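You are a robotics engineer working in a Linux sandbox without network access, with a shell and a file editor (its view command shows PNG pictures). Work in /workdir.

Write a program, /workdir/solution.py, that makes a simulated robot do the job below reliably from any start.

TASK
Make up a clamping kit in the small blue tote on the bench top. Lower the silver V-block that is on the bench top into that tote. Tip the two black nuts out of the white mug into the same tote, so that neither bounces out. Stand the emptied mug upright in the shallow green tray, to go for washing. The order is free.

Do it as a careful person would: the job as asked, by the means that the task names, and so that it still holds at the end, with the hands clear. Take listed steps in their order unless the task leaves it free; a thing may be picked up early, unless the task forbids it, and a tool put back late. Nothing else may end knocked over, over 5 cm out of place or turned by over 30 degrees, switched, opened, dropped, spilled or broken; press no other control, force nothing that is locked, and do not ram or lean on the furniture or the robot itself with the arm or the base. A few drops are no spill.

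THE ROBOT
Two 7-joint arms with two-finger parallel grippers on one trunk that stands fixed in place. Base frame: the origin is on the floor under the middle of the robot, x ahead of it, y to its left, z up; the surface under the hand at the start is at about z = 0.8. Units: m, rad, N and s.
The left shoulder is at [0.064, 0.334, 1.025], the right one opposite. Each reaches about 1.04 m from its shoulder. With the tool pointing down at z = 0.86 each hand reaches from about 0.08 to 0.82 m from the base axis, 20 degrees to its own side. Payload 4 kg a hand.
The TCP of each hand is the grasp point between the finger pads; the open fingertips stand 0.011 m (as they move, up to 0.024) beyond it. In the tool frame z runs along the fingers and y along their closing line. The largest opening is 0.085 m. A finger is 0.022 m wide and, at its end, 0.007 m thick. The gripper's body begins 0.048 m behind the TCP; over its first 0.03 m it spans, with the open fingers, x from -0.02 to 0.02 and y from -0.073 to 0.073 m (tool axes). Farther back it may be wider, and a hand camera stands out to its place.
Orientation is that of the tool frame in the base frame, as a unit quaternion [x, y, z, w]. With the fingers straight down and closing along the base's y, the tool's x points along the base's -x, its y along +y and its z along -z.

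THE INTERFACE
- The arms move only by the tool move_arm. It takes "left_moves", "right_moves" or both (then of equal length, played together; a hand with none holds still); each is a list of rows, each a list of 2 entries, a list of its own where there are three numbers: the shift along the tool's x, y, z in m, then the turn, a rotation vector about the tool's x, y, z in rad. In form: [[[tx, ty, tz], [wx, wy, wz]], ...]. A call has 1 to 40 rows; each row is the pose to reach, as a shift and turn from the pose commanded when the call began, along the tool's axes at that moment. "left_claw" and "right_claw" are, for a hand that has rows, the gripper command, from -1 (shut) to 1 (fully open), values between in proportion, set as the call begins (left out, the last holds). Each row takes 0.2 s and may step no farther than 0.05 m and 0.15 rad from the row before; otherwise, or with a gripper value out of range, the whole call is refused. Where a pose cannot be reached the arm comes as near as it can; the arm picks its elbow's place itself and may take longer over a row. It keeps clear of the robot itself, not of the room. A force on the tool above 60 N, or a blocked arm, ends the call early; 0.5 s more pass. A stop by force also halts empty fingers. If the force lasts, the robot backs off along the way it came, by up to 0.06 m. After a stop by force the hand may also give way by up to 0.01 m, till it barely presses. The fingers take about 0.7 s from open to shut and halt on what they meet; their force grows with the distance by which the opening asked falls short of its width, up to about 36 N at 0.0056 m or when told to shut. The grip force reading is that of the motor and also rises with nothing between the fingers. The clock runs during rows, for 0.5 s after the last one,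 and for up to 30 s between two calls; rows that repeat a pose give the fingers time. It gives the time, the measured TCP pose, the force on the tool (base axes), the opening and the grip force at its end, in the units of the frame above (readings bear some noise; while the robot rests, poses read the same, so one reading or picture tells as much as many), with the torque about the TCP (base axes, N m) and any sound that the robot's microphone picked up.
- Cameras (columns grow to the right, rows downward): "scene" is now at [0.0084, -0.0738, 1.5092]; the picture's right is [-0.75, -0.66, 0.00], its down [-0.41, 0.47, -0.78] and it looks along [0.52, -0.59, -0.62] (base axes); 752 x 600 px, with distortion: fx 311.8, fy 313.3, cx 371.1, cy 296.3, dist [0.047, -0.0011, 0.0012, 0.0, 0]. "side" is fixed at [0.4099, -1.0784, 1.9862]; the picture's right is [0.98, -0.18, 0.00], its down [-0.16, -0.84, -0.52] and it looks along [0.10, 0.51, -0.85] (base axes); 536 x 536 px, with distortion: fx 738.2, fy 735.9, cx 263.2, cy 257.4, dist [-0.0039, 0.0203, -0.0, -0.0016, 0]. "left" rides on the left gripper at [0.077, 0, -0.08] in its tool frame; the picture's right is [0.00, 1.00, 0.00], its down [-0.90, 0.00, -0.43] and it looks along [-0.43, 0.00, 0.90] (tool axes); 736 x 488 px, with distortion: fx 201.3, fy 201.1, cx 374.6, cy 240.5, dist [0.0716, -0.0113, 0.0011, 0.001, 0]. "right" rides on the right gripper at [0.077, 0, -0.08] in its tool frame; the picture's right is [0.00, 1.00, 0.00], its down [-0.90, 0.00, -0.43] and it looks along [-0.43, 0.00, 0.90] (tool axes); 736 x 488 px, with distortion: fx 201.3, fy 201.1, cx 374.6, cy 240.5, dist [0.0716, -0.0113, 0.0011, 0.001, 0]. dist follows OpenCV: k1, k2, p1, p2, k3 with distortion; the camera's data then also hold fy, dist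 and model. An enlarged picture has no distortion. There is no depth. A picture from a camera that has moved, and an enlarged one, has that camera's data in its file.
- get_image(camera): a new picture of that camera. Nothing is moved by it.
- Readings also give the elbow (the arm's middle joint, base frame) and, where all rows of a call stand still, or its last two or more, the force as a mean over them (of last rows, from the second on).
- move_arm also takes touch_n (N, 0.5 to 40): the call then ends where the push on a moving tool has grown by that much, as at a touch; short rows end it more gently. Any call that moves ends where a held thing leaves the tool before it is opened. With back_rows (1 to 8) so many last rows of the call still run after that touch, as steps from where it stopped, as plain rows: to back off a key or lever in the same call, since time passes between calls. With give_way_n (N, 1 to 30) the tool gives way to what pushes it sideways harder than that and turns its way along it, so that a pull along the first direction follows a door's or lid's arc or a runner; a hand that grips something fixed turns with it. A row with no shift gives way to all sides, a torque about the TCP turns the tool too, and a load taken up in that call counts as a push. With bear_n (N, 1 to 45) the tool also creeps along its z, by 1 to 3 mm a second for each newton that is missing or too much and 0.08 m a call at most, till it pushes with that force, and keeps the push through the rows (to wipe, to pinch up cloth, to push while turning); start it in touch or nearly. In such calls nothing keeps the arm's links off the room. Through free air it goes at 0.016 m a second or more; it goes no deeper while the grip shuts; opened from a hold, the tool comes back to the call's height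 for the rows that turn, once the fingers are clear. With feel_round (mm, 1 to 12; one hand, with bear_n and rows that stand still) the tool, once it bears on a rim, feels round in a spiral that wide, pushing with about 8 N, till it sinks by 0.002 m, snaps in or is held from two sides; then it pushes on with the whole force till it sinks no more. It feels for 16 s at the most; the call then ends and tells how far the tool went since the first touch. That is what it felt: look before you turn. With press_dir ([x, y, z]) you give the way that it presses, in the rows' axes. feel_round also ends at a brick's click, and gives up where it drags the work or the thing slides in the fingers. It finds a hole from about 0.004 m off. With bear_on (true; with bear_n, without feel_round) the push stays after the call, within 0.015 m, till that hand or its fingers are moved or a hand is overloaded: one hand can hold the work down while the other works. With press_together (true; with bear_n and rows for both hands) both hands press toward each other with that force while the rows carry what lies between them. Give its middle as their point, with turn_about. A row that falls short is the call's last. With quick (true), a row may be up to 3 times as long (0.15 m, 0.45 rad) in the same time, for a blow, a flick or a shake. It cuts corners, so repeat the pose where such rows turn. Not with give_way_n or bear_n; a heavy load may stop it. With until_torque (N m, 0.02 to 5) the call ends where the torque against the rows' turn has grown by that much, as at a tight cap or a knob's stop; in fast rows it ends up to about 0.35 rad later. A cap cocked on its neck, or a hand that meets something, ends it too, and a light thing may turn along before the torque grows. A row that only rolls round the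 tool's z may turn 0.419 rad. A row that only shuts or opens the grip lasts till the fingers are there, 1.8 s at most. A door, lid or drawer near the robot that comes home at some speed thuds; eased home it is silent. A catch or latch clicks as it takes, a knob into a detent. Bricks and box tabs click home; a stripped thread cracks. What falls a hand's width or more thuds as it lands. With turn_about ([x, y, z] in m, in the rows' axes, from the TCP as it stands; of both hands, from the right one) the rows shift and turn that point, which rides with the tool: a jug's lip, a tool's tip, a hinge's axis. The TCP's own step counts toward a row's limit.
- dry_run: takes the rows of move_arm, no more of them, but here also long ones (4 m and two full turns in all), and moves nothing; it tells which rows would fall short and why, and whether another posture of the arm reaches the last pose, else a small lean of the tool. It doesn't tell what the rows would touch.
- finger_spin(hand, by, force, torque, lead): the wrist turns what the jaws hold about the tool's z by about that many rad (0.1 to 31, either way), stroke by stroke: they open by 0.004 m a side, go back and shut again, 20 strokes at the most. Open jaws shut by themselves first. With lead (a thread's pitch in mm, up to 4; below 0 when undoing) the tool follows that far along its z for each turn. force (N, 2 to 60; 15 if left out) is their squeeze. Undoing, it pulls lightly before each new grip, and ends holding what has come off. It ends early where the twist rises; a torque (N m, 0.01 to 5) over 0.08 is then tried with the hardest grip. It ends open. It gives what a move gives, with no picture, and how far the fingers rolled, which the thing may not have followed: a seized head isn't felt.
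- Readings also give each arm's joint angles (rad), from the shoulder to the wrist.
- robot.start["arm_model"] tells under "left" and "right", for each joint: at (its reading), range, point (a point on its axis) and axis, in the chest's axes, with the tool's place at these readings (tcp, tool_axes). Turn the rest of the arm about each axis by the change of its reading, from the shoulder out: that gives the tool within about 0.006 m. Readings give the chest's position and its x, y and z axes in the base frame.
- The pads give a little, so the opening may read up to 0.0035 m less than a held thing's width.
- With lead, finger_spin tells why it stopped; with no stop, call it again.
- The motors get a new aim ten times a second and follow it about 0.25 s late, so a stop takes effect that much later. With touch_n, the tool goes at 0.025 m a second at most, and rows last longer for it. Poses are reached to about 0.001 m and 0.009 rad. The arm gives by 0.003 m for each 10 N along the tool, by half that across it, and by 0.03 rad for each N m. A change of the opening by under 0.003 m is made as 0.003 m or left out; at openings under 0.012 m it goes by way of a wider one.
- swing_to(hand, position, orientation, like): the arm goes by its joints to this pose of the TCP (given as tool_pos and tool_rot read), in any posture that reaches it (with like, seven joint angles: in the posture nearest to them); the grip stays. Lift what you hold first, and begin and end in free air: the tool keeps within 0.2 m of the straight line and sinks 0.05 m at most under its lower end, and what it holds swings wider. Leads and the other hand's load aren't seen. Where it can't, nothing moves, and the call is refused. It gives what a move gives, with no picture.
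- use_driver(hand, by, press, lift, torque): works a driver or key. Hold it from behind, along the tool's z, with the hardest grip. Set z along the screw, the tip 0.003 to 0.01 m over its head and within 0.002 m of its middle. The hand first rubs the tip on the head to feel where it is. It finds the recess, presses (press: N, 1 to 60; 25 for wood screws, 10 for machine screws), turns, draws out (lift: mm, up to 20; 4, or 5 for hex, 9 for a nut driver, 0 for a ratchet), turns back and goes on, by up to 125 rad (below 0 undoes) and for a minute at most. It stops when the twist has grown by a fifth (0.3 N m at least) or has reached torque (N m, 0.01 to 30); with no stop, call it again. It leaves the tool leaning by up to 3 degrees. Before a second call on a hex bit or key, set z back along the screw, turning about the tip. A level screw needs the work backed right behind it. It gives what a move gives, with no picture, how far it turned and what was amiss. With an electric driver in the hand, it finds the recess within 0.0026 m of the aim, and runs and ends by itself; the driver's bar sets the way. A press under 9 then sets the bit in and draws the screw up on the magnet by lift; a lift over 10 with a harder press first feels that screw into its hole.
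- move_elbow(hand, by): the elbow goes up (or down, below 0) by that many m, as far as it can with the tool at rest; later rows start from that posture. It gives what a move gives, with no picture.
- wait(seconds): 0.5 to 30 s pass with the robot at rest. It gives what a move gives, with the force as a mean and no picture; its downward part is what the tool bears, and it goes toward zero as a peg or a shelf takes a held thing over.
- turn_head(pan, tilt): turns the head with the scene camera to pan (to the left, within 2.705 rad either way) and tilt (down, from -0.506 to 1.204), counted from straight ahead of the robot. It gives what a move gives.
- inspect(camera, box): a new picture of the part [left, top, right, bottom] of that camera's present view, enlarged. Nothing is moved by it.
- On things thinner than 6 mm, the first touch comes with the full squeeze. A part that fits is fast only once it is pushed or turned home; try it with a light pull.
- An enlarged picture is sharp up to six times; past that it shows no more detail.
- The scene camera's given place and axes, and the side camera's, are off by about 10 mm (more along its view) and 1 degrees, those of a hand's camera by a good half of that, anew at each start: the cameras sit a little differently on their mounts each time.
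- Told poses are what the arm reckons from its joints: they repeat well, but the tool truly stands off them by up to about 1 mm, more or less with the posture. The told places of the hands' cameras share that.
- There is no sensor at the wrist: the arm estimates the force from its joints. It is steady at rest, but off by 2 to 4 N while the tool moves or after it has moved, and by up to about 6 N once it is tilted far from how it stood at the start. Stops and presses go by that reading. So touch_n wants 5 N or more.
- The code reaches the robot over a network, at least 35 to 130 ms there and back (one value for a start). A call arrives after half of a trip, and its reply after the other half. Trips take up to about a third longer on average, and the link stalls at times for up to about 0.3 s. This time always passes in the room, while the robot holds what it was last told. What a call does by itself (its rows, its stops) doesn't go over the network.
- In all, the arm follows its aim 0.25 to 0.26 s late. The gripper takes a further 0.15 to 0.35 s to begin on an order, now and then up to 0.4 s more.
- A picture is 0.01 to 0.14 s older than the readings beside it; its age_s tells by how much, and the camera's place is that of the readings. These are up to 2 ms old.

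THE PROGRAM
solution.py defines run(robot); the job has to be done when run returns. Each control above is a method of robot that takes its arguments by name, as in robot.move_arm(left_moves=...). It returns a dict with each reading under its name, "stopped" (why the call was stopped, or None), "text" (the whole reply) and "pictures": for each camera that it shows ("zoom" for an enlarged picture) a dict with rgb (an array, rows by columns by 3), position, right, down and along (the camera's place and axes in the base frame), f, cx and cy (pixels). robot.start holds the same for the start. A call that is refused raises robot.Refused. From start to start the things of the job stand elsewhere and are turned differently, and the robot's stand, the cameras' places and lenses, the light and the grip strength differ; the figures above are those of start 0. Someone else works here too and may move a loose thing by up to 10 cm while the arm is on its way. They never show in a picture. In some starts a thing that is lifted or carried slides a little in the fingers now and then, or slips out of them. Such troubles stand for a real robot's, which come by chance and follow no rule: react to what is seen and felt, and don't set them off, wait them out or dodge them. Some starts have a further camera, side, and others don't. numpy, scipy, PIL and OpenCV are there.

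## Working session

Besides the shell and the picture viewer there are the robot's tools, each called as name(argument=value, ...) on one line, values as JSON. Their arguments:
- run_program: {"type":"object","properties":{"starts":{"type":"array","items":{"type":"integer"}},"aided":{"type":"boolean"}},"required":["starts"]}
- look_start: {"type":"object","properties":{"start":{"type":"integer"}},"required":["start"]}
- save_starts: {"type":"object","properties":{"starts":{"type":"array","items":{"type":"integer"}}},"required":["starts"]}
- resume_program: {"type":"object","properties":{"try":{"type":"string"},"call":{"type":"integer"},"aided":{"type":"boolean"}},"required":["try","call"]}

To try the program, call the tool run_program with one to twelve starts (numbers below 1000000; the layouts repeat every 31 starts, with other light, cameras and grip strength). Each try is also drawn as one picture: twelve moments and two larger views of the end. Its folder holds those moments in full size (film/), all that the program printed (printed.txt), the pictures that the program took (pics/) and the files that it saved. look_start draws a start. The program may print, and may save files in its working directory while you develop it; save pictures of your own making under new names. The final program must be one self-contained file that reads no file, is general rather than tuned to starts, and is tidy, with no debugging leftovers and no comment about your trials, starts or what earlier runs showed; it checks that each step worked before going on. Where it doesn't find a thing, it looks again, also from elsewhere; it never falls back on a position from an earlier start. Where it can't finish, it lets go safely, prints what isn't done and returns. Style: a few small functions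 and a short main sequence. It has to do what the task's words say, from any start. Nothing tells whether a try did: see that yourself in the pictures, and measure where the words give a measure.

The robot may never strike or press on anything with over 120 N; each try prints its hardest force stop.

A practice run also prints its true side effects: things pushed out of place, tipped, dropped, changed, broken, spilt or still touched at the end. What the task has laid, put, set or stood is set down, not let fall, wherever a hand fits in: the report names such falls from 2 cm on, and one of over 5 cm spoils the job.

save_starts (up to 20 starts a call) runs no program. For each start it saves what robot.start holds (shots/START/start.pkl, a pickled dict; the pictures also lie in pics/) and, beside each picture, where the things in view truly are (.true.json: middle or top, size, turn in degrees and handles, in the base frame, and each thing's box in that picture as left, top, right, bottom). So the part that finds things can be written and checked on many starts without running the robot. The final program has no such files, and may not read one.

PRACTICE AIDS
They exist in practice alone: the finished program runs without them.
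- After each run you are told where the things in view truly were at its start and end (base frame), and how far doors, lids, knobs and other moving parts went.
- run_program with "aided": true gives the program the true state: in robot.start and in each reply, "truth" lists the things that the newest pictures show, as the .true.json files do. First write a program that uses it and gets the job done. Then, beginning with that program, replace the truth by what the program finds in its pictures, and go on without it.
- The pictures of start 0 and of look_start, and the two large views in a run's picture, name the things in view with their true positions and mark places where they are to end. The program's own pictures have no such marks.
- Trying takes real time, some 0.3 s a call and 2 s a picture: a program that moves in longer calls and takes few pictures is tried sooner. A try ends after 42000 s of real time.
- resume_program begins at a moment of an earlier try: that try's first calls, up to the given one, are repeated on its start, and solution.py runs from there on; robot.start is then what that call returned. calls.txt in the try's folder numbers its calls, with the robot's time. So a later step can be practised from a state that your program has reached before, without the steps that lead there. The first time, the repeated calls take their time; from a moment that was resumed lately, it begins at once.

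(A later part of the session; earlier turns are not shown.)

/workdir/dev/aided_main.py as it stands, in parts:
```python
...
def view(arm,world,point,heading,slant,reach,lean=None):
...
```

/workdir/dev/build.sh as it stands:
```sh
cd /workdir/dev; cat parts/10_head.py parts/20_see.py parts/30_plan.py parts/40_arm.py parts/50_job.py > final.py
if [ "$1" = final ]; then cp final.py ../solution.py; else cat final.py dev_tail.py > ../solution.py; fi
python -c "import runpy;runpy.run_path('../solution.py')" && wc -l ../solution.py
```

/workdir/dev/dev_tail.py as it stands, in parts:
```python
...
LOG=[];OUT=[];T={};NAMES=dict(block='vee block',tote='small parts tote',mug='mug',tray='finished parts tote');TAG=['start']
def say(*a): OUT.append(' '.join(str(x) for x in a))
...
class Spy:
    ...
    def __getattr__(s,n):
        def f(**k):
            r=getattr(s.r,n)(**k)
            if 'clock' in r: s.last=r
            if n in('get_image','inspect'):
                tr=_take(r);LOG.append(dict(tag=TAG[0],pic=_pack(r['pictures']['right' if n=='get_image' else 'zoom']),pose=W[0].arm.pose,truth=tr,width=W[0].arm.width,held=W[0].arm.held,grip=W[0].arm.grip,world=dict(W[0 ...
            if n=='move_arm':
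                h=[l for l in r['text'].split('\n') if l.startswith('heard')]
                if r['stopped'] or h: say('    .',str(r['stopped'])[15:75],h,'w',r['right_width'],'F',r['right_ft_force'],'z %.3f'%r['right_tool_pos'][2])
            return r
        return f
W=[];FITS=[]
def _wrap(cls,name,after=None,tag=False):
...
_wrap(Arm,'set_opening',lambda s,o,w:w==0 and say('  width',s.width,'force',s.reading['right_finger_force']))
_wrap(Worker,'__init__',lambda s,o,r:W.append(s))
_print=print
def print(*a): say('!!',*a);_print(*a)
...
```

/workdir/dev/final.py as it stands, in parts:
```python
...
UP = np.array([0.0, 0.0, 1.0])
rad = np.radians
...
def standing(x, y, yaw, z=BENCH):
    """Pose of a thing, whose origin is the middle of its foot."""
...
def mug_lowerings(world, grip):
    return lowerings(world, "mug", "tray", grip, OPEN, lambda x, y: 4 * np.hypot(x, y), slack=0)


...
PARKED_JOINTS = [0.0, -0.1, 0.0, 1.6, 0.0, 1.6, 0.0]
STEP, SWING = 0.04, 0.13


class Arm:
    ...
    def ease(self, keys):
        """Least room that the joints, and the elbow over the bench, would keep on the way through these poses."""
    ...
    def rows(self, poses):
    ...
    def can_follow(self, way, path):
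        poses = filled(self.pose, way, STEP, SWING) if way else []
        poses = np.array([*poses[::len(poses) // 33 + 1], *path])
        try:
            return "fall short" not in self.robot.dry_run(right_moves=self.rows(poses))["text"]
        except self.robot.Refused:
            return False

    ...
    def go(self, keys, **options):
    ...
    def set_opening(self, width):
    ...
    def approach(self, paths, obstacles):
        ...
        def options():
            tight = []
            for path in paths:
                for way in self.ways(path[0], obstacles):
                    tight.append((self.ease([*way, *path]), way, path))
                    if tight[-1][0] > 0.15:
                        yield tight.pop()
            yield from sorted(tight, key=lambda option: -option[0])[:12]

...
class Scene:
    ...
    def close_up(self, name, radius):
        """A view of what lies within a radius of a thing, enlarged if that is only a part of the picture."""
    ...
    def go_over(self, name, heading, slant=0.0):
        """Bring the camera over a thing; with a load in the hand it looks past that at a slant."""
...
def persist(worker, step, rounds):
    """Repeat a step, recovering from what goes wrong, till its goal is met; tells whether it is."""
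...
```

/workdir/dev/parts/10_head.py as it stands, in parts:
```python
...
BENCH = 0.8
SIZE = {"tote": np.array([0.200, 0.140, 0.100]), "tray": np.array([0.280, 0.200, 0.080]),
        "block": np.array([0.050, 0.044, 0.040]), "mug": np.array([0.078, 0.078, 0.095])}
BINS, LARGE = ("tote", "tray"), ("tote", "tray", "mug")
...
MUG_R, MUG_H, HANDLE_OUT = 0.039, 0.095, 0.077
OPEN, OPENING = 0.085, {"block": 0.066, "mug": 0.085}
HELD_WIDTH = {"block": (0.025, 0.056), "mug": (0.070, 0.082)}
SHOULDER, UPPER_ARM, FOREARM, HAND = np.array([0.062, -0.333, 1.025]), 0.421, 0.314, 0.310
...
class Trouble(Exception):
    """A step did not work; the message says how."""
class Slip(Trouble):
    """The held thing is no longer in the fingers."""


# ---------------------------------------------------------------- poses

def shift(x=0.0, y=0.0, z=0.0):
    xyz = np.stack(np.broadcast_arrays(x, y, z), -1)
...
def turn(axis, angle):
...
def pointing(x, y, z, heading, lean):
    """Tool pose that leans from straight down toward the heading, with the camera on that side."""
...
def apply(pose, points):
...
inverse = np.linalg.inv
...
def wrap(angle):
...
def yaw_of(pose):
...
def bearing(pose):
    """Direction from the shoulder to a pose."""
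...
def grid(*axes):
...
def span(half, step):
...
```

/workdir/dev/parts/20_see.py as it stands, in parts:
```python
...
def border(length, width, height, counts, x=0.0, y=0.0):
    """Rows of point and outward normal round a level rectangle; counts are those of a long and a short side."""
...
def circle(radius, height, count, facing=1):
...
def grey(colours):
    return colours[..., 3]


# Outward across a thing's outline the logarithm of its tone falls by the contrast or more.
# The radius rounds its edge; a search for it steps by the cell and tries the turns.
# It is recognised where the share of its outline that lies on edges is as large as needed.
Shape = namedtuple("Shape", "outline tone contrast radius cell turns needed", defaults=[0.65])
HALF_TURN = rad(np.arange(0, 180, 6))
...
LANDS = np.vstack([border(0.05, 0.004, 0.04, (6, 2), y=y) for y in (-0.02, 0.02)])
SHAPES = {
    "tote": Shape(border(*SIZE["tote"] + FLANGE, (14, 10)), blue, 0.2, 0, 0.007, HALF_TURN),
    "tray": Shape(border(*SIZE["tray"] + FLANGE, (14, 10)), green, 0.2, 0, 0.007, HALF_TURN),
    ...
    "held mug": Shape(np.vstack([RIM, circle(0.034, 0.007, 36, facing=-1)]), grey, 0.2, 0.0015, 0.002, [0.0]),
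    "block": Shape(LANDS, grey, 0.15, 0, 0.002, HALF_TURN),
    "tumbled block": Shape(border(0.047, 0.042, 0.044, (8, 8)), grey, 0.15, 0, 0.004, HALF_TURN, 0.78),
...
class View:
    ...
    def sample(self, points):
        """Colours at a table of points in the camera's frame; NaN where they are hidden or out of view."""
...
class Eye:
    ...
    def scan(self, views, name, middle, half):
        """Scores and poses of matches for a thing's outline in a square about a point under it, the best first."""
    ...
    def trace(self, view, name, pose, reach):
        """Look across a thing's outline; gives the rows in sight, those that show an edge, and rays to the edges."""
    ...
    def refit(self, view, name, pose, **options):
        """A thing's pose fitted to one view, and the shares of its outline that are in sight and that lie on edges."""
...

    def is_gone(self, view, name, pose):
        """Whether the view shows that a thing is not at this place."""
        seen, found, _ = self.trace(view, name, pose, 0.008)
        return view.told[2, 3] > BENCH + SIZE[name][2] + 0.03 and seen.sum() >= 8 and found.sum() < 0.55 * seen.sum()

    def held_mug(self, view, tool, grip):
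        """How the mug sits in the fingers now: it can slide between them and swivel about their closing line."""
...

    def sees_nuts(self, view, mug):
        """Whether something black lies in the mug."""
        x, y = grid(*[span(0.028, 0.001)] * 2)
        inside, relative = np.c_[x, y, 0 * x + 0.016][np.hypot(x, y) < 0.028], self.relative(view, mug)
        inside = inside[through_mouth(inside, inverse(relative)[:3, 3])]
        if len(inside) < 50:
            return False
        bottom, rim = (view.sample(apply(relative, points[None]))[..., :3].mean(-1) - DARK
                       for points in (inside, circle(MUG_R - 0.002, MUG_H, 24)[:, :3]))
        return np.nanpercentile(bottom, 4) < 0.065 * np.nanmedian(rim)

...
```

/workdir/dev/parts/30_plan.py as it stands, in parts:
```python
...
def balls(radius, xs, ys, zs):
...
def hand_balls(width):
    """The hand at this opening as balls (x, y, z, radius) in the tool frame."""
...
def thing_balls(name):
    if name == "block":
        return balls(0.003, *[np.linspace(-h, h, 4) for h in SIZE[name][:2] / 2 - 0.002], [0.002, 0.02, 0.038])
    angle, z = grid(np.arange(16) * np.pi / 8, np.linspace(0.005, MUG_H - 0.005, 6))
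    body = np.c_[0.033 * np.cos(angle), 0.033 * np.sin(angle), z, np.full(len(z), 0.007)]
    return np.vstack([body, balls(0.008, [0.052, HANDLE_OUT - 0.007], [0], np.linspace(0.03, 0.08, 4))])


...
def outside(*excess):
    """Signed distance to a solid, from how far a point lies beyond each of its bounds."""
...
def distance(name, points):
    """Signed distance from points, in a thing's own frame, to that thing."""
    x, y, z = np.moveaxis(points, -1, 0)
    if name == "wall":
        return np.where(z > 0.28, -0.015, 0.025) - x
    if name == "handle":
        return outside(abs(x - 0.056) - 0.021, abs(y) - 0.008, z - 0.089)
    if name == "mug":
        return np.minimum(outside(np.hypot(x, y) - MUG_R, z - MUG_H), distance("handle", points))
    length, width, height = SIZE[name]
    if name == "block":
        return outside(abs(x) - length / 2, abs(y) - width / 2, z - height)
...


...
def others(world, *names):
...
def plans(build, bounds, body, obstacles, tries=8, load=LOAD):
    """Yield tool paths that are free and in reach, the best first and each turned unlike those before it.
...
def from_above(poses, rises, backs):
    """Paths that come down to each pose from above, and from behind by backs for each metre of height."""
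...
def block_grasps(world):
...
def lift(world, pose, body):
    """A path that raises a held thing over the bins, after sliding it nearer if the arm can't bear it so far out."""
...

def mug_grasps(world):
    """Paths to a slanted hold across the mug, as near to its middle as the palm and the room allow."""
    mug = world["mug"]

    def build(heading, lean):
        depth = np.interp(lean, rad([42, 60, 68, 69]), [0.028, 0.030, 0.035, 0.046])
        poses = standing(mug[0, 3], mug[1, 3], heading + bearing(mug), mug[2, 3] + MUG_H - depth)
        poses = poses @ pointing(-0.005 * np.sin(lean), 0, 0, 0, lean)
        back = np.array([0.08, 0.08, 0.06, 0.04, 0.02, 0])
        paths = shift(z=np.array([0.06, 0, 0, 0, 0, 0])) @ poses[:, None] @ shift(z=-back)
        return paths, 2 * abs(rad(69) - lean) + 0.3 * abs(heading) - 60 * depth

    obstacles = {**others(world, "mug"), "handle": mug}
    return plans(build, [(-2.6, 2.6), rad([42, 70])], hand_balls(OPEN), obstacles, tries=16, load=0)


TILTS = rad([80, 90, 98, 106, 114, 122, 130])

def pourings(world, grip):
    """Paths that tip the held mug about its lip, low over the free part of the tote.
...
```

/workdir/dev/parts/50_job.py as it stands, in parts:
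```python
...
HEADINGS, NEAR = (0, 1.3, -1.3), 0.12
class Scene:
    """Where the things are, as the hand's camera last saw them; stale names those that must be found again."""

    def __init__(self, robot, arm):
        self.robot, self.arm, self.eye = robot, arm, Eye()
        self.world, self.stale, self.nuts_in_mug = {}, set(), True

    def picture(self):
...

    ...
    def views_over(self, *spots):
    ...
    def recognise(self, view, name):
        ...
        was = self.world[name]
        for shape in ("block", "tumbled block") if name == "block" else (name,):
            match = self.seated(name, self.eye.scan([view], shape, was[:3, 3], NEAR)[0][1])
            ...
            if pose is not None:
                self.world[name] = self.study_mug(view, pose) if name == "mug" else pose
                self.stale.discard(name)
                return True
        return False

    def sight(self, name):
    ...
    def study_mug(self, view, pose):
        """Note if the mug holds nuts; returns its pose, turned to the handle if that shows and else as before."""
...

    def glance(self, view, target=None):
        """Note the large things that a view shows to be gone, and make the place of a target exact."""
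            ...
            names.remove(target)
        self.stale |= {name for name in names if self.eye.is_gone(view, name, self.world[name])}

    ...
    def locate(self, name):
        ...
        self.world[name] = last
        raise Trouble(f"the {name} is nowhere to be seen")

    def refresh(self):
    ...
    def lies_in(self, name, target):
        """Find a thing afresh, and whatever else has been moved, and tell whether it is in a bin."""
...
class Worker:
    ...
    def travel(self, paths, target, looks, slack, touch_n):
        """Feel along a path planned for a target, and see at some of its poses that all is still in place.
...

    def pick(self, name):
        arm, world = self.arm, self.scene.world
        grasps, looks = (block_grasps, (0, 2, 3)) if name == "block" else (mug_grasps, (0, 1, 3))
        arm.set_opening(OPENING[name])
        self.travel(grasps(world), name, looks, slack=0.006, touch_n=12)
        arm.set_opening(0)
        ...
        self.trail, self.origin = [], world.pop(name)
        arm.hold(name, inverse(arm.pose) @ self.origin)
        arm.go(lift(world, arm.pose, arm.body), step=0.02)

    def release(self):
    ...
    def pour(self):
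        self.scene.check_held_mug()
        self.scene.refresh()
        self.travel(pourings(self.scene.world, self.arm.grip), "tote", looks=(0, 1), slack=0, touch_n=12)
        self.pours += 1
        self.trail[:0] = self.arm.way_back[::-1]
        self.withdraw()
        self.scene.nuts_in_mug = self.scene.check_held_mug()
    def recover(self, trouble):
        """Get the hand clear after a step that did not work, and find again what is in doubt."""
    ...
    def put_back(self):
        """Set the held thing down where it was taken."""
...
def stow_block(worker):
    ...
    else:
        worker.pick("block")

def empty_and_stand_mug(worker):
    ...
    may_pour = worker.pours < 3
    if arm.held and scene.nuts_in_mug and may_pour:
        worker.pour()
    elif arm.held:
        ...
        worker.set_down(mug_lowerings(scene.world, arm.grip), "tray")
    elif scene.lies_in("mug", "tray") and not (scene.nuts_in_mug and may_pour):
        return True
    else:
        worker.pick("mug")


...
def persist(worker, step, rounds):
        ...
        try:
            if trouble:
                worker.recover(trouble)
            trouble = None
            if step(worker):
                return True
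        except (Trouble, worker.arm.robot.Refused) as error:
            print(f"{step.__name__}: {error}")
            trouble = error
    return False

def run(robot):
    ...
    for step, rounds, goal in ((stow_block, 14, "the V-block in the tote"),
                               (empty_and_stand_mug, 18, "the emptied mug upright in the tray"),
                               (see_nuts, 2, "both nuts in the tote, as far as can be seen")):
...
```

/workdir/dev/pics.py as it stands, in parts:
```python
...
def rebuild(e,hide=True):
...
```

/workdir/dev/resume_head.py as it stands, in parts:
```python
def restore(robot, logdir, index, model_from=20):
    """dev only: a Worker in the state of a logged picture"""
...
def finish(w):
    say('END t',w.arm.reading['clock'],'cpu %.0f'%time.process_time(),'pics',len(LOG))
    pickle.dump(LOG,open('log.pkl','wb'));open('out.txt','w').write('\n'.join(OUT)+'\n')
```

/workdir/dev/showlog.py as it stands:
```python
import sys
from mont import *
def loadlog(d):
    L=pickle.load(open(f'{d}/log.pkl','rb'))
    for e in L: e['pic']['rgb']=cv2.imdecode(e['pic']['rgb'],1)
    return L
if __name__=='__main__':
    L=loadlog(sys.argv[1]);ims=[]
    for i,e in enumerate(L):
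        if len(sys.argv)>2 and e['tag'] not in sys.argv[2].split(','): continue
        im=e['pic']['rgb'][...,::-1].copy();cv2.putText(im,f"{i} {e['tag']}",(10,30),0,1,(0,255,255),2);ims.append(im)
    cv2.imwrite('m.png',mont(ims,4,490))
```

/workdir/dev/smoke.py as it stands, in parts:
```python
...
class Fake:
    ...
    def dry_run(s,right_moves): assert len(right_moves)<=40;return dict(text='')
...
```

```bash
cd /workdir/dev; cp -r parts parts_v1; python - <<'E'
import re
p='parts/40_arm.py';s=open(p).read()
s=s.replace("STEP, SWING = 0.04, 0.13\n","STEP, SWING = 0.04, 0.13\nAT_EASE, TOO_TIGHT = 0.15, -0.3\n")
s=s.replace("tight[-1][0] > 0.15","tight[-1][0] > AT_EASE")
s=s.replace("""        poses = np.array([*poses[::len(poses) // 33 + 1], *path])
        try:
            return "fall short" not in self.robot.dry_run(right_moves=self.rows(poses))["text"]
""","""        poses = np.array([*poses[::len(poses) // 33 + 1], *path])
        try:
            return (self.ease([*way, *path]) > TOO_TIGHT
                    and "fall short" not in self.robot.dry_run(right_moves=self.rows(poses))["text"])
""")
open(p,'w').write(s)
p='parts/30_plan.py';s=open(p).read()
s=s.replace("lambda x, y: 4 * np.hypot(x, y), slack=0)","lambda x, y: 4 * np.hypot(x, y), slack=0.3)")
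open(p,'w').write(s)
p='dev_tail.py';s=open(p).read()
s=s.replace("""            if n=='move_arm':
""","""            if n=='move_arm':
                LOW[0]=min(LOW[0],r['right_elbow'][2])
                for l in r['text'].split('\\n'):
                    if 'leant' in l: say('!!',l)
""")
s=s.replace("W=[];FITS=[]","W=[];FITS=[];LOW=[9]")
s=s.replace("'pics',len(LOG))","'pics',len(LOG),'elbow %.2f'%LOW[0])")
s=s.replace("_wrap(Worker,'__init__'","""def _can(s,o,way,path):
    e=s.ease([*way,*path])
    if e<.15 or not o: say('  can' if o else '  cannot','way' if way else 'here','%.2f'%e)
_wrap(Arm,'can_follow',_can)
_wrap(Worker,'__init__'""")
open(p,'w').write(s)
E
sh build.sh
cat > p4.py <<'E'
def run(robot):
    w,e=restore(robot,'020_start71',34);arm=w.arm;sc=w.scene
    sc.world['mug']=standing(.59,-.282,0)
    for h,s in ((0,0),(1.5,rad(35)),(-1.5,rad(35)),(0,rad(35)),(-1.2,rad(50))):
        try: sc.go_over('mug',h,s)
        except Trouble as x: say(x);continue
        TAG[0]='%.1f %.0f'%(h,np.degrees(s));sc.close_up('mug',.13)
    finish(w)
E
cat final.py dev_tail.py resume_head.py p4.py > ../solution.py
```

```text
1135 ../solution.py
```

resume_program(try="020_start71", call=128, aided=true)

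```text
start 71: the program ran to its end; ended at 213 s after 17 calls; force stops 0; side effects: mug1 tipped; picture: runs/025_start71/film.png
truly, at the start (base frame, m): vee block middle [0.861, -0.688, 0.82], turned 77.0 degrees; small parts tote middle [0.387, -0.588, 0.85], turned 31.0 degrees; mug middle [0.51, -0.396, 0.847], turned -90.0 degrees; tee nut middle [0.51, -0.394, 0.816], turned -90.0 degrees; flange nut middle [0.51, -0.362, 0.815], turned -90.0 degrees; finished parts tote top [0.747, -0.433, 0.805], turned 180.0 degrees; die block middle [0.49, -0.048, 0.81], turned -88.0 degrees; die block middle [0.41, -0.049, 0.81], turned -88.0 degrees; die block middle [0.49, 0.04, 0.81], turned -88.0 degrees; die block middle [0.41, 0.041, 0.81], turned -93.0 degrees; die block middle [0.49, -0.136, 0.81], turned -89.0 degrees; die block middle [0.41, -0.137, 0.81], turned -90.0 degrees; die block middle [0.49, -0.229, 0.81], turned -86.0 degrees; die block middle [0.411, -0.23, 0.81], turned -91.0 degrees
truly, at the end (base frame, m): vee block middle [0.406, -0.589, 0.827], turned -32.0 degrees; small parts tote middle [0.387, -0.588, 0.85], turned 31.0 degrees; mug middle [0.609, -0.284, 0.831], turned -6.0 degrees; tee nut middle [0.593, -0.217, 0.809], turned 166.0 degrees; flange nut middle [0.595, -0.286, 0.816], turned -174.0 degrees; finished parts tote top [0.747, -0.433, 0.805], turned -180.0 degrees; die block middle [0.49, -0.136, 0.81], turned -89.0 degrees; die block middle [0.489, -0.227, 0.81], turned -85.0 degrees; die block middle [0.49, -0.048, 0.81], turned -88.0 degrees; die block middle [0.41, -0.137, 0.81], turned -90.0 degrees; die block middle [0.411, -0.23, 0.81], turned -91.0 degrees; die block middle [0.41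, -0.049, 0.81], turned -88.0 degrees; die block middle [0.49, 0.04, 0.81], turned -88.0 degrees; die block middle [0.41, 0.041, 0.81], turned -93.0 degrees; grinding room bench first drawer middle [0.496, -0.286, 0.671], slid to 0.0 (shut 0.0, open 0.372); finished parts tote middle [0.747, -0.433, 0.84], turned -180.0 degrees
truly, parts that move: grinding room bench first drawer slides from 0 (shut) to 372 (open) mm: 0 at the start, 0 to 0 on the way, 0 at the end; grinding room bench second drawer slides from 0 (shut) to 372 (open) mm: 0 at the start, 0 to 0 on the way, 0 at the end
```

```bash
cd /workdir/dev; cat ../runs/025_start71/out.txt; python showlog.py ../runs/025_start71; cat mont.py | head -20
```

```text
END t 212.4 cpu 1 pics 5
import sys
from util import *
def mont(ims,cols,w):
    out=[]
    h=max(int(i.shape[0]*w/i.shape[1]) for i in ims)
    for i in ims:
        r=cv2.resize(i,(w,int(i.shape[0]*w/i.shape[1])),interpolation=cv2.INTER_AREA if w<i.shape[1] else cv2.INTER_CUBIC)
        o=np.zeros((h,w,3),np.uint8);o[:r.shape[0]]=r;out.append(o)
    while len(out)%cols: out.append(np.zeros_like(out[0]))
    return np.vstack([np.hstack(out[i:i+cols]) for i in range(0,len(out),cols)])
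if __name__=='__main__':
    cam=sys.argv[1];a,b=int(sys.argv[2]),int(sys.argv[3])
    ims=[]
    for s in range(a,b):
        d,T=load(s);im=d['pictures'][cam]['rgb'][...,::-1].copy()
        cv2.putText(im,str(s),(10,40),0,1.3,(0,255,255),3);ims.append(im)
    cv2.imwrite('m.png',mont(ims,4,480))
```

View /workdir/dev/m.png

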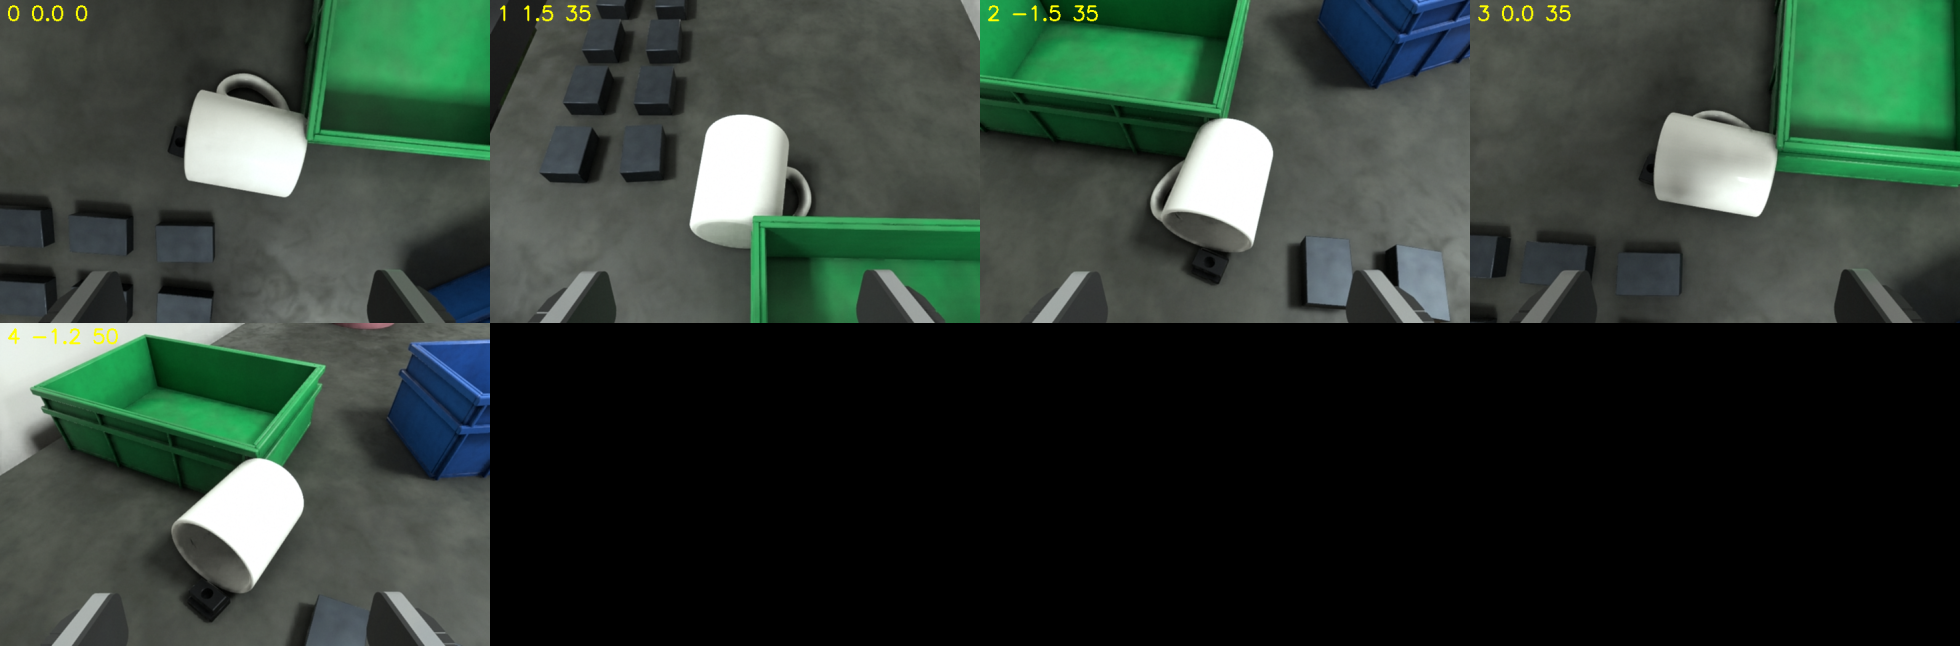

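```bash
cd /workdir/dev; sh build.sh
```

```text
1135 ../solution.py
```

```bash
cd /workdir/dev; python - <<'E'
def edit(p,*pairs):
    s=open(p).read()
    for a,b in pairs:
        assert s.count(a)==1,(p,a,s.count(a))
        s=s.replace(a,b)
    open(p,'w').write(s)

edit('parts/10_head.py',
('''        "block": np.array([0.050, 0.044, 0.040]), "mug": np.array([0.078, 0.078, 0.095])}''',
 '''        "block": np.array([0.050, 0.044, 0.040]), "mug": np.array([0.078, 0.078, 0.095]),
        "nut": np.array([0.028, 0.028, 0.018])}'''),
('{"block": 0.066, "mug": 0.085}','{"block": 0.066, "mug": 0.085, "nut": 0.056}'),
('"mug": (0.070, 0.082)}','"mug": (0.070, 0.082), "nut": (0.010, 0.036)}'),
('''    """The held thing is no longer in the fingers."""
''','''    """The held thing is no longer in the fingers."""


class Lost(Trouble):
    """A search of the whole bench did not find a thing."""
'''))

edit('parts/20_see.py',
('''    return colours[..., 3]
''','''    return colours[..., 3]


def black(colours):
    return -colours[..., 3]
'''),
('''SHAPES = {
''','''FLANKS = np.vstack([border(MUG_H, 2 * MUG_R, 0.041, (8, 0)), border(MUG_H, 2 * MUG_R, 0.074, (0, 5))])
SHAPES = {
'''),
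('''    "block": Shape(LANDS''','''    "fallen mug": Shape(FLANKS, grey, 0.2, 0, 0.005, HALF_TURN, 0.75),
    "nut": Shape(circle(0.0145, 0.008, 20), black, 0.25, 0, 0.004, [0.0], 0.6),
    "block": Shape(LANDS'''),
('''GLOBE = ''','''LOOKS = {"block": ("block", "tumbled block"), "mug": ("mug", "fallen mug")}
GLOBE = '''),
('''    def is_gone(self, view, name, pose):
        """Whether the view shows that a thing is not at this place."""
        seen, found, _ = self.trace(view, name, pose, 0.008)
        return view.told[2, 3] > BENCH + SIZE[name][2] + 0.03 and seen.sum() >= 8 and found.sum() < 0.55 * seen.sum()
''','''    def is_gone(self, view, name, pose):
        """Whether the view shows that a thing is not at this place."""
        seen, found, _ = self.trace(view, name, pose, 0.008)
        above = view.told[2, 3] > BENCH + SHAPES[name].outline[0, 2] + 0.03
        return above and seen.sum() >= 8 and found.sum() < 0.55 * seen.sum()
'''),
('''    def sees_nuts(self''','''    def bears_out(self, view, mug):
        """How well a view agrees with a pose of the fallen mug: its mouth is dim, its base and its handle bright."""
        relative = self.relative(view, mug)
        beyond = inverse(relative)[2, 3] - MUG_H / 2
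        body, end, handle = (np.nanmean(view.sample(apply(relative, points[None, :, :3]))[..., 3]) for points in (
            circle(0.01, MUG_H / 2, 8), circle(0.02, MUG_H * (beyond > 0), 12), BOW))
        return np.nansum([np.sign(beyond) * (abs(beyond) > 0.09) * (0.7 - end / body), handle / body])

    def sees_nuts(self'''),
('''FLANKS = ''','''BOW = np.array([[x, 0, z] for x in (0.058, 0.064, 0.070) for z in (0.04, 0.05, 0.06)])
FLANKS = '''))

edit('parts/30_plan.py',
('''    if name == "block":
        return balls(0.003, *[np.linspace(-h, h, 4) for h in SIZE[name][:2] / 2 - 0.002], [0.002, 0.02, 0.038])
''','''    if name != "mug":
        length, width, height = SIZE[name] - 0.004
        return balls(0.003, span(length / 2, length / 4), span(width / 2, width / 4), [0.002, height + 0.002])
'''),
('''    if name == "wall":
''','''    if name == "bench":
        return z
    if name == "wall":
'''),
('''    if name == "block":
        return outside(''','''    if name not in BINS:
        return outside('''),
('''def mug_grasps(world):
    """Paths to a slanted hold across the mug, as near to its middle as the palm and the room allow."""
    mug = world["mug"]

''','''def mug_grasps(world, mug):
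    """Paths to a slanted hold across the mug in this pose, as near to its middle as the palm and the room allow."""
'''),
('''        poses = standing(mug[0, 3], mug[1, 3], heading + bearing(mug), mug[2, 3] + MUG_H - depth)
''','''        poses = mug @ standing(0, 0, heading + bearing(mug) - yaw_of(mug), MUG_H - depth)
'''),
('0.3 * abs(heading) - 60 * depth','0.3 * abs(heading) + 5 * abs(poses[:, 2, 1]) - 60 * depth'),
('''"handle": mug}
    return plans(build, [(-2.6, 2.6), rad''','''"handle": mug, "bench": shift(z=BENCH)}
    return plans(build, [(-np.pi, np.pi), rad'''),
('''TILTS = rad(''','''def nut_paths(world, name, height, body):
    """Paths down to a height over a thing: to take a spilt nut, or to let it into the mug."""
    place = world[name]

    def build(heading, lean):
        poses = pointing(place[0, 3], place[1, 3], place[2, 3] + height, heading + bearing(place), lean)
        paths = from_above(poses @ shift(z=-0.017), np.array([0.11, 0.08, 0.05, 0.025, 0]), 0 * lean)
        return paths, 3 * lean + 0.1 * abs(heading)

    return plans(build, [(-np.pi, np.pi), (0, rad(40))], body, others(world, name), load=0)


TILTS = rad('''))

edit('parts/50_job.py',
('''    """Where the things are, as the hand's camera last saw them; stale names those that must be found again."""
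''','''    """Where the things are and which shapes they show, as the hand's camera last saw them.

    Stale names those that must be found again, and spill is where the mug has lain on its side.
    """
'''),
('''        self.world, self.stale, self.nuts_in_mug = {}, set(), True
''','''        self.world, self.shapes, self.stale, self.nuts_in_mug, self.spill = {}, {}, set(), True, None
'''),
('''in ("block", "tumbled block") if name == "block" else (name,):''','''in LOOKS.get(name, [name]):'''),
('''                self.world[name] = self.study_mug(view, pose) if name == "mug" else pose
''','''                self.world[name], self.shapes[name] = self.study_mug(view, pose) if shape == "mug" else pose, shape
'''),
('''    def glance(self''','''    def study_fallen_mug(self):
        """Look at both ends of the mug that lies on its side; returns its pose in the frame of its place."""
        self.locate("mug")
        place = self.spill = self.world["mug"]
        heading = yaw_of(place) - bearing(place)
        views = list(self.views_over(*[("mug", wrap(heading + flip), rad(35)) for flip in (0, np.pi)]))
        flip, roll = grid([0, np.pi], rad([-65, 65]))
        lies = turn("z", flip) @ shift(-MUG_H / 2, 0, MUG_R) @ turn("y", np.pi / 2) @ turn("z", roll)
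        return max(lies, key=lambda lie: sum(self.eye.bears_out(view, place @ lie) for view in views))

    def finds_spilt_nut(self):
        for heading in HEADINGS if self.spill is not None else ():
            self.world["nut"] = self.spill
            self.go_over("nut", heading)
            if self.sight("nut"):
                return True
        self.spill, self.world = None, others(self.world, "nut")
        return False

    def glance(self'''),
('if self.eye.is_gone(view, name, self.world[name])}','if self.eye.is_gone(view, self.shapes.get(name, name), self.world[name])}'),
('raise Trouble(f"the {name} is nowhere','raise Lost(f"the {name} is nowhere'),
('''    def pick(self, name):
        arm, world = self.arm, self.scene.world
        grasps, looks = (block_grasps, (0, 2, 3)) if name == "block" else (mug_grasps, (0, 1, 3))
        arm.set_opening(OPENING[name])
        self.travel(grasps(world), name,''','''    def pick(self, name, grasps, looks, lie=shift()):
        arm, world = self.arm, self.scene.world
        arm.set_opening(OPENING[name])
        self.travel(grasps, name,'''),
('''inverse(arm.pose) @ self.origin)
        arm.go(lift(world, arm.pose, arm.body), step=0.02)
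''','''inverse(arm.pose) @ self.origin @ lie)
        arm.go(lift(world, arm.pose, arm.body), step=0.02)

    def pick_fallen_mug(self):
        """Take the mug from its side and raise its mouth."""
        lie, world = self.scene.study_fallen_mug(), self.scene.world
        self.pick("mug", mug_grasps(world, world["mug"] @ lie), (), lie)
        self.arm.go([self.arm.pose @ turn("y", rad(30))])

    def return_nut(self):
        """Let the held nut into the mug, to be tipped out of it."""
        paths = nut_paths(self.scene.world, "mug", MUG_H + 0.012, self.arm.body)
        self.travel(paths, "mug", looks=(0,), slack=0.01, touch_n=7)
        self.scene.nuts_in_mug, self.pours = True, 0
        self.release()
'''),
('''        self.scene.refresh()
        self.travel(pourings(''','''        self.scene.refresh()
        if inverse(self.arm.grip)[2, 3] > MUG_H - 0.012:
            print("The mug has slid and hangs by its rim; it is set down to be taken anew.")
            return self.put_back()
        self.travel(pourings('''),
('worker.pick("block")','worker.pick("block", block_grasps(scene.world), looks=(0, 2, 3))'),
('''    if arm.held and scene.nuts_in_mug and may_pour:
''','''    if arm.held == "nut":
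        worker.return_nut()
    elif arm.held and scene.nuts_in_mug and may_pour:
'''),
('''    elif scene.lies_in("mug", "tray") and not (scene.nuts_in_mug and may_pour):
        return True
    else:
        worker.pick("mug")
''','''    else:
        in_tray = scene.lies_in("mug", "tray")
        if scene.shapes["mug"] == "fallen mug":
            worker.pick_fallen_mug()
        elif scene.finds_spilt_nut():
            worker.pick("nut", nut_paths(scene.world, "nut", 0.01, hand_balls(OPENING["nut"])), looks=(0, 2))
        elif in_tray and not (scene.nuts_in_mug and may_pour):
            return True
        else:
            worker.pick("mug", mug_grasps(scene.world, scene.world["mug"]), looks=(0, 1, 3))
'''),
('''            trouble = error
''','''            if isinstance(error, Lost) and isinstance(before, Lost):
                break
            trouble = error
'''),
('''        try:
            if trouble:
                worker.recover(trouble)
            trouble = None
''','''        before, trouble = trouble, None
        try:
            if before:
                worker.recover(before)
'''),
('(empty_and_stand_mug, 18,','(empty_and_stand_mug, 30,'))
E
sh build.sh
cat > t1.py <<'E'
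from pics import *
np.set_printoptions(precision=1,suppress=True)
def rec(eye,v,shape,was):
    sc,m=eye.scan([v],shape,was[:3,3],NEAR)[0]
    p,seen,backed=eye.refit(v,shape,standing(m[0,3],m[1,3],yaw_of(m)))
    return p,'%s sc%.2f (%.3f,%.3f,%.0f) %.2f/%.2f'%(shape,sc,p[0,3],p[1,3],np.degrees(yaw_of(p)),backed,seen)
ims=[]
for d,idx in (('020_start71',[34,35,36,42,46]),('025_start71',range(5))):
    L=loadlog('../runs/'+d)
    for i in idx:
        e=L[i];eye,v=rebuild(e);was=e['world']['mug']
        p,t=rec(eye,v,'fallen mug',was);n,u=rec(eye,v,'nut',was);print(d[:3],i,t,'|',u)
        if d[:3]=='025':
            place=p if i==0 else place
            flip,roll=grid([0,np.pi],rad([-65,65]));lies=turn("z", flip) @ shift(-MUG_H / 2, 0, MUG_R) @ turn("y", np.pi / 2) @ turn("z", roll)
            print('     ',np.array([100*eye.bears_out(v,place@l) for l in lies]))
print([( (place@l)[:3,2]*1,(place@l)[:3,0]*1) for l in lies])
E
python t1.py
```

```text
1218 ../solution.py
020 34 fallen mug sc0.80 (0.593,-0.285,85) 0.58/1.00 | nut sc0.55 (0.435,-0.489,1) 0.50/1.00
020 35 fallen mug sc0.71 (0.592,-0.296,85) 0.46/0.77 | nut sc0.56 (0.436,-0.490,6) 0.45/1.00
020 36 fallen mug sc0.81 (0.593,-0.284,85) 0.62/0.88 | nut sc0.53 (0.434,-0.489,-8) 0.40/1.00
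020 42 fallen mug sc0.93 (0.594,-0.282,84) 1.00/1.00 | nut sc0.67 (0.603,-0.221,-0) 0.35/1.00
020 46 fallen mug sc0.89 (0.594,-0.282,85) 0.88/1.00 | nut sc0.73 (0.510,-0.212,-4) 0.25/1.00
025 0 fallen mug sc0.94 (0.594,-0.282,85) 0.92/1.00 | nut sc0.70 (0.643,-0.274,-1) 0.35/1.00
      [30.  31.8 31.6 31. ]
025 1 fallen mug sc0.82 (0.593,-0.286,85) 0.69/1.00 | nut sc0.74 (0.523,-0.212,39) 0.10/1.00
      [ 2.5  9.3 59.7 48.3]
025 2 fallen mug sc0.87 (0.594,-0.280,85) 0.81/1.00 | nut sc0.82 (0.597,-0.216,-18) 0.25/1.00
      [68.3 72.9 -2.  -3.8]
025 3 fallen mug sc0.82 (0.593,-0.282,86) 0.81/1.00 | nut sc0.52 (0.591,-0.218,0) 0.25/1.00
      [62.9 39.2 39.9 65.6]
025 4 fallen mug sc0.76 (0.591,-0.281,85) 0.58/1.00 | nut sc0.87 (0.589,-0.213,7) 0.65/1.00
      [116.8  73.4  -8.   48.7]
[(array([0.1, 1. , 0. ]), array([ 0.9, -0.1, -0.4])), (array([0.1, 1. , 0. ]), array([-0.9,  0.1, -0.4])), (array([-0.1, -1. ,  0. ]), array([-0.9,  0.1, -0.4])), (array([-0.1, -1. ,  0. ]), array([ 0.9, -0.1, -0.4]))]
```

```bash
cd /workdir/dev; cat > ed.py <<'E'
def edit(p,*pairs):
    s=open(p).read()
    for a,b in pairs:
        assert s.count(a)==1,(p,a,s.count(a))
        s=s.replace(a,b)
    open(p,'w').write(s)
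E
python - <<'E'
from ed import edit
import re
s=open('parts/20_see.py').read()
old=s[s.index('    def bears_out('):s.index('    def sees_nuts(')]
edit('parts/20_see.py',(old,'''    def fallen_mug(self, top, sides, place):
        """Pose of the mug in the frame of the place where it lies: the handle is bright, the mouth dim."""
        def greys(view, lie, points):
            return view.sample(apply(self.relative(view, place @ lie), points))[..., 3]

        def score(lie):
            signs = [greys(top, lie, BOW).max(1).min() / greys(top, lie, DISC).mean()]
            for view in sides:
                beyond = inverse(self.relative(view, place @ lie))[2, 3] - MUG_H / 2
                end = greys(view, lie, DISC + np.sign(beyond) * MUG_H / 2 * UP).mean() / greys(view, lie, DISC).mean()
                signs.append(np.sign(beyond) * (abs(beyond) > 0.09) * (0.7 - end))
            return np.nansum(signs)

        flip, roll = grid([0, np.pi], rad([-65, 65]))
        return max(turn("z", flip) @ shift(-MUG_H / 2, 0, MUG_R) @ turn("y", np.pi / 2) @ turn("z", roll), key=score)

'''),
('BOW = np.array([[x, 0, z] for x in (0.058, 0.064, 0.070) for z in (0.04, 0.05, 0.06)])\n',
 'BOW = np.array([[[0.069 + x, 0, z] for x in span(0.01, 0.002)] for z in (0.04, 0.048, 0.056)])\nDISC = circle(0.018, MUG_H / 2, 12)[None, :, :3]\n'),
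('border(MUG_H, 2 * MUG_R, 0.041, (8, 0)), border(MUG_H, 2 * MUG_R, 0.074, (0, 5))','border(MUG_H, 2 * MUG_R, MUG_R, (8, 0)), border(MUG_H, 2 * MUG_R, 0.067, (0, 4))'),
('Shape(FLANKS, grey, 0.2, 0, 0.005, HALF_TURN, 0.75)','Shape(FLANKS, grey, 0.2, MUG_R, 0.005, HALF_TURN, 0.75)'))
s=open('parts/50_job.py').read()
old=s[s.index('        views = list(self.views_over(*[("mug", wrap'):s.index('    def finds_spilt_nut')]
edit('parts/50_job.py',(old,'''        top, *sides = self.views_over(("mug", 0), *[("mug", wrap(heading + flip), rad(35)) for flip in (0, np.pi)])
        return self.eye.fallen_mug(top, sides, place)

'''))
s=open('t1.py').read()
s=s[:s.index("        if d[:3]=='025'")]+'''V=[rebuild(e)[1] for e in L];place=rec(eye,V[0],'fallen mug',was)[0]
for sides in ([1,2],[1],[2],[3,4]):
    l=eye.fallen_mug(V[0],[V[i] for i in sides],place);print(sides,(place@l)[:3,2]*1,(place@l)[:3,0]*1)
'''
open('t1.py','w').write(s)
E
sh build.sh; python t1.py | cut -d'|' -f1
cat >> resume_head.py <<'E'
def go_on(w,*steps):
    try:
        for step,n in steps: say('STEP',step.__name__,persist(w,step,n))
    except Exception: say(traceback.format_exc())
    finish(w)
E
cat > p5.py <<'E'
def run(robot):
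    w,e=restore(robot,'020_start71',34);w.origin=standing(.51,-.377,-1.57)
    go_on(w,(empty_and_stand_mug,12),(see_nuts,2))
E
cat final.py dev_tail.py resume_head.py p5.py > ../solution.py
```

```text
1225 ../solution.py
020 34 fallen mug sc0.81 (0.593,-0.287,85) 0.75/1.00 
020 35 fallen mug sc0.73 (0.593,-0.294,85) 0.58/0.79 
020 36 fallen mug sc0.84 (0.593,-0.288,85) 0.71/0.92 
020 42 fallen mug sc0.90 (0.594,-0.282,84) 1.00/1.00 
020 46 fallen mug sc0.88 (0.594,-0.283,85) 0.88/1.00 
025 0 fallen mug sc0.91 (0.594,-0.282,85) 0.92/1.00 
025 1 fallen mug sc0.87 (0.593,-0.295,85) 0.54/1.00 
025 2 fallen mug sc0.88 (0.593,-0.286,84) 0.79/1.00 
025 3 fallen mug sc0.83 (0.594,-0.282,84) 0.96/1.00 
025 4 fallen mug sc0.78 (0.592,-0.295,86) 0.54/1.00 
[1, 2] [0.1 1.  0. ] [ 0.9 -0.1 -0.4]
[1] [-0.1 -1.   0. ] [ 0.9 -0.1 -0.4]
[2] [0.1 1.  0. ] [ 0.9 -0.1 -0.4]
[3, 4] [0.1 1.  0. ] [ 0.9 -0.1 -0.4]
```

```bash
cd /workdir/dev; python - <<'E'
from ed import edit
edit('parts/20_see.py',('''                end = greys(view, lie, DISC + np.sign(beyond) * MUG_H / 2 * UP).mean() / greys(view, lie, DISC).mean()
''','''                end = greys(view, lie, DISC + np.sign(beyond) * MUG_H / 2 * UP).max() / greys(view, lie, DISC).mean()
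'''),('(0.7 - end)','(0.75 - end)'))
E
sh build.sh; python t1.py | tail -4; cat final.py dev_tail.py resume_head.py p5.py > ../solution.py
```

```text
1225 ../solution.py
[1, 2] [0.1 1.  0. ] [ 0.9 -0.1 -0.4]
[1] [-0.1 -1.   0. ] [ 0.9 -0.1 -0.4]
[2] [0.1 1.  0. ] [ 0.9 -0.1 -0.4]
[3, 4] [0.1 1.  0. ] [ 0.9 -0.1 -0.4]
```

resume_program(try="020_start71", call=128, aided=true)

```text
start 71: the program ran to its end; ended at 899 s after 588 calls; force stops 0; side effects: mug1 tipped; mug1 was dropped, not set down; picture: runs/026_start71/film.png
truly, at the start (base frame, m): vee block middle [0.861, -0.688, 0.82], turned 77.0 degrees; small parts tote middle [0.387, -0.588, 0.85], turned 31.0 degrees; mug middle [0.51, -0.396, 0.847], turned -90.0 degrees; tee nut middle [0.51, -0.394, 0.816], turned -90.0 degrees; flange nut middle [0.51, -0.362, 0.815], turned -90.0 degrees; finished parts tote top [0.747, -0.433, 0.805], turned 180.0 degrees; die block middle [0.49, -0.048, 0.81], turned -88.0 degrees; die block middle [0.41, -0.049, 0.81], turned -88.0 degrees; die block middle [0.49, 0.04, 0.81], turned -88.0 degrees; die block middle [0.41, 0.041, 0.81], turned -93.0 degrees; die block middle [0.49, -0.136, 0.81], turned -89.0 degrees; die block middle [0.41, -0.137, 0.81], turned -90.0 degrees; die block middle [0.49, -0.229, 0.81], turned -86.0 degrees; die block middle [0.411, -0.23, 0.81], turned -91.0 degrees
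truly, at the end (base frame, m): vee block middle [0.405, -0.589, 0.827], turned -32.0 degrees; small parts tote middle [0.387, -0.589, 0.85], turned 31.0 degrees; mug middle [0.509, -0.481, 0.831], turned 32.0 degrees; tee nut middle [0.593, -0.217, 0.809], turned 166.0 degrees; flange nut middle [0.397, -0.637, 0.817], turned -155.0 degrees; finished parts tote top [0.747, -0.434, 0.805], turned -180.0 degrees; die block middle [0.411, -0.23, 0.81], turned -91.0 degrees; grey rag middle [0.363, -0.853, 0.807], its own corners [[0.399, -0.802, 0.801], [0.423, -0.88, 0.809], [0.381, -0.958, 0.801], [0.287, -0.815, 0.761]], 62% lying open; die block middle [0.489, -0.227, 0.81], turned -85.0 degrees; finished parts tote middle [0.747, -0.434, 0.84], turned -180.0 degrees
truly, parts that move: grinding room bench first drawer slides from 0 (shut) to 372 (open) mm: 0 at the start, 0 to 0 on the way, 0 at the end
empty_and_stand_mug: the tray is nowhere to be seen
empty_and_stand_mug: the mug slipped out of the fingers
empty_and_stand_mug: the mug is nowhere to be seen
empty_and_stand_mug: found no way that the arm can reach
empty_and_stand_mug: the mug is nowhere to be seen
empty_and_stand_mug: found no way that the arm can reach
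empty_and_stand_mug: the mug is nowhere to be seen
empty_and_stand_mug: found no way that the arm can reach
empty_and_stand_mug: found no way that the arm can reach
empty_and_stand_mug: found no way that the arm can reach
```

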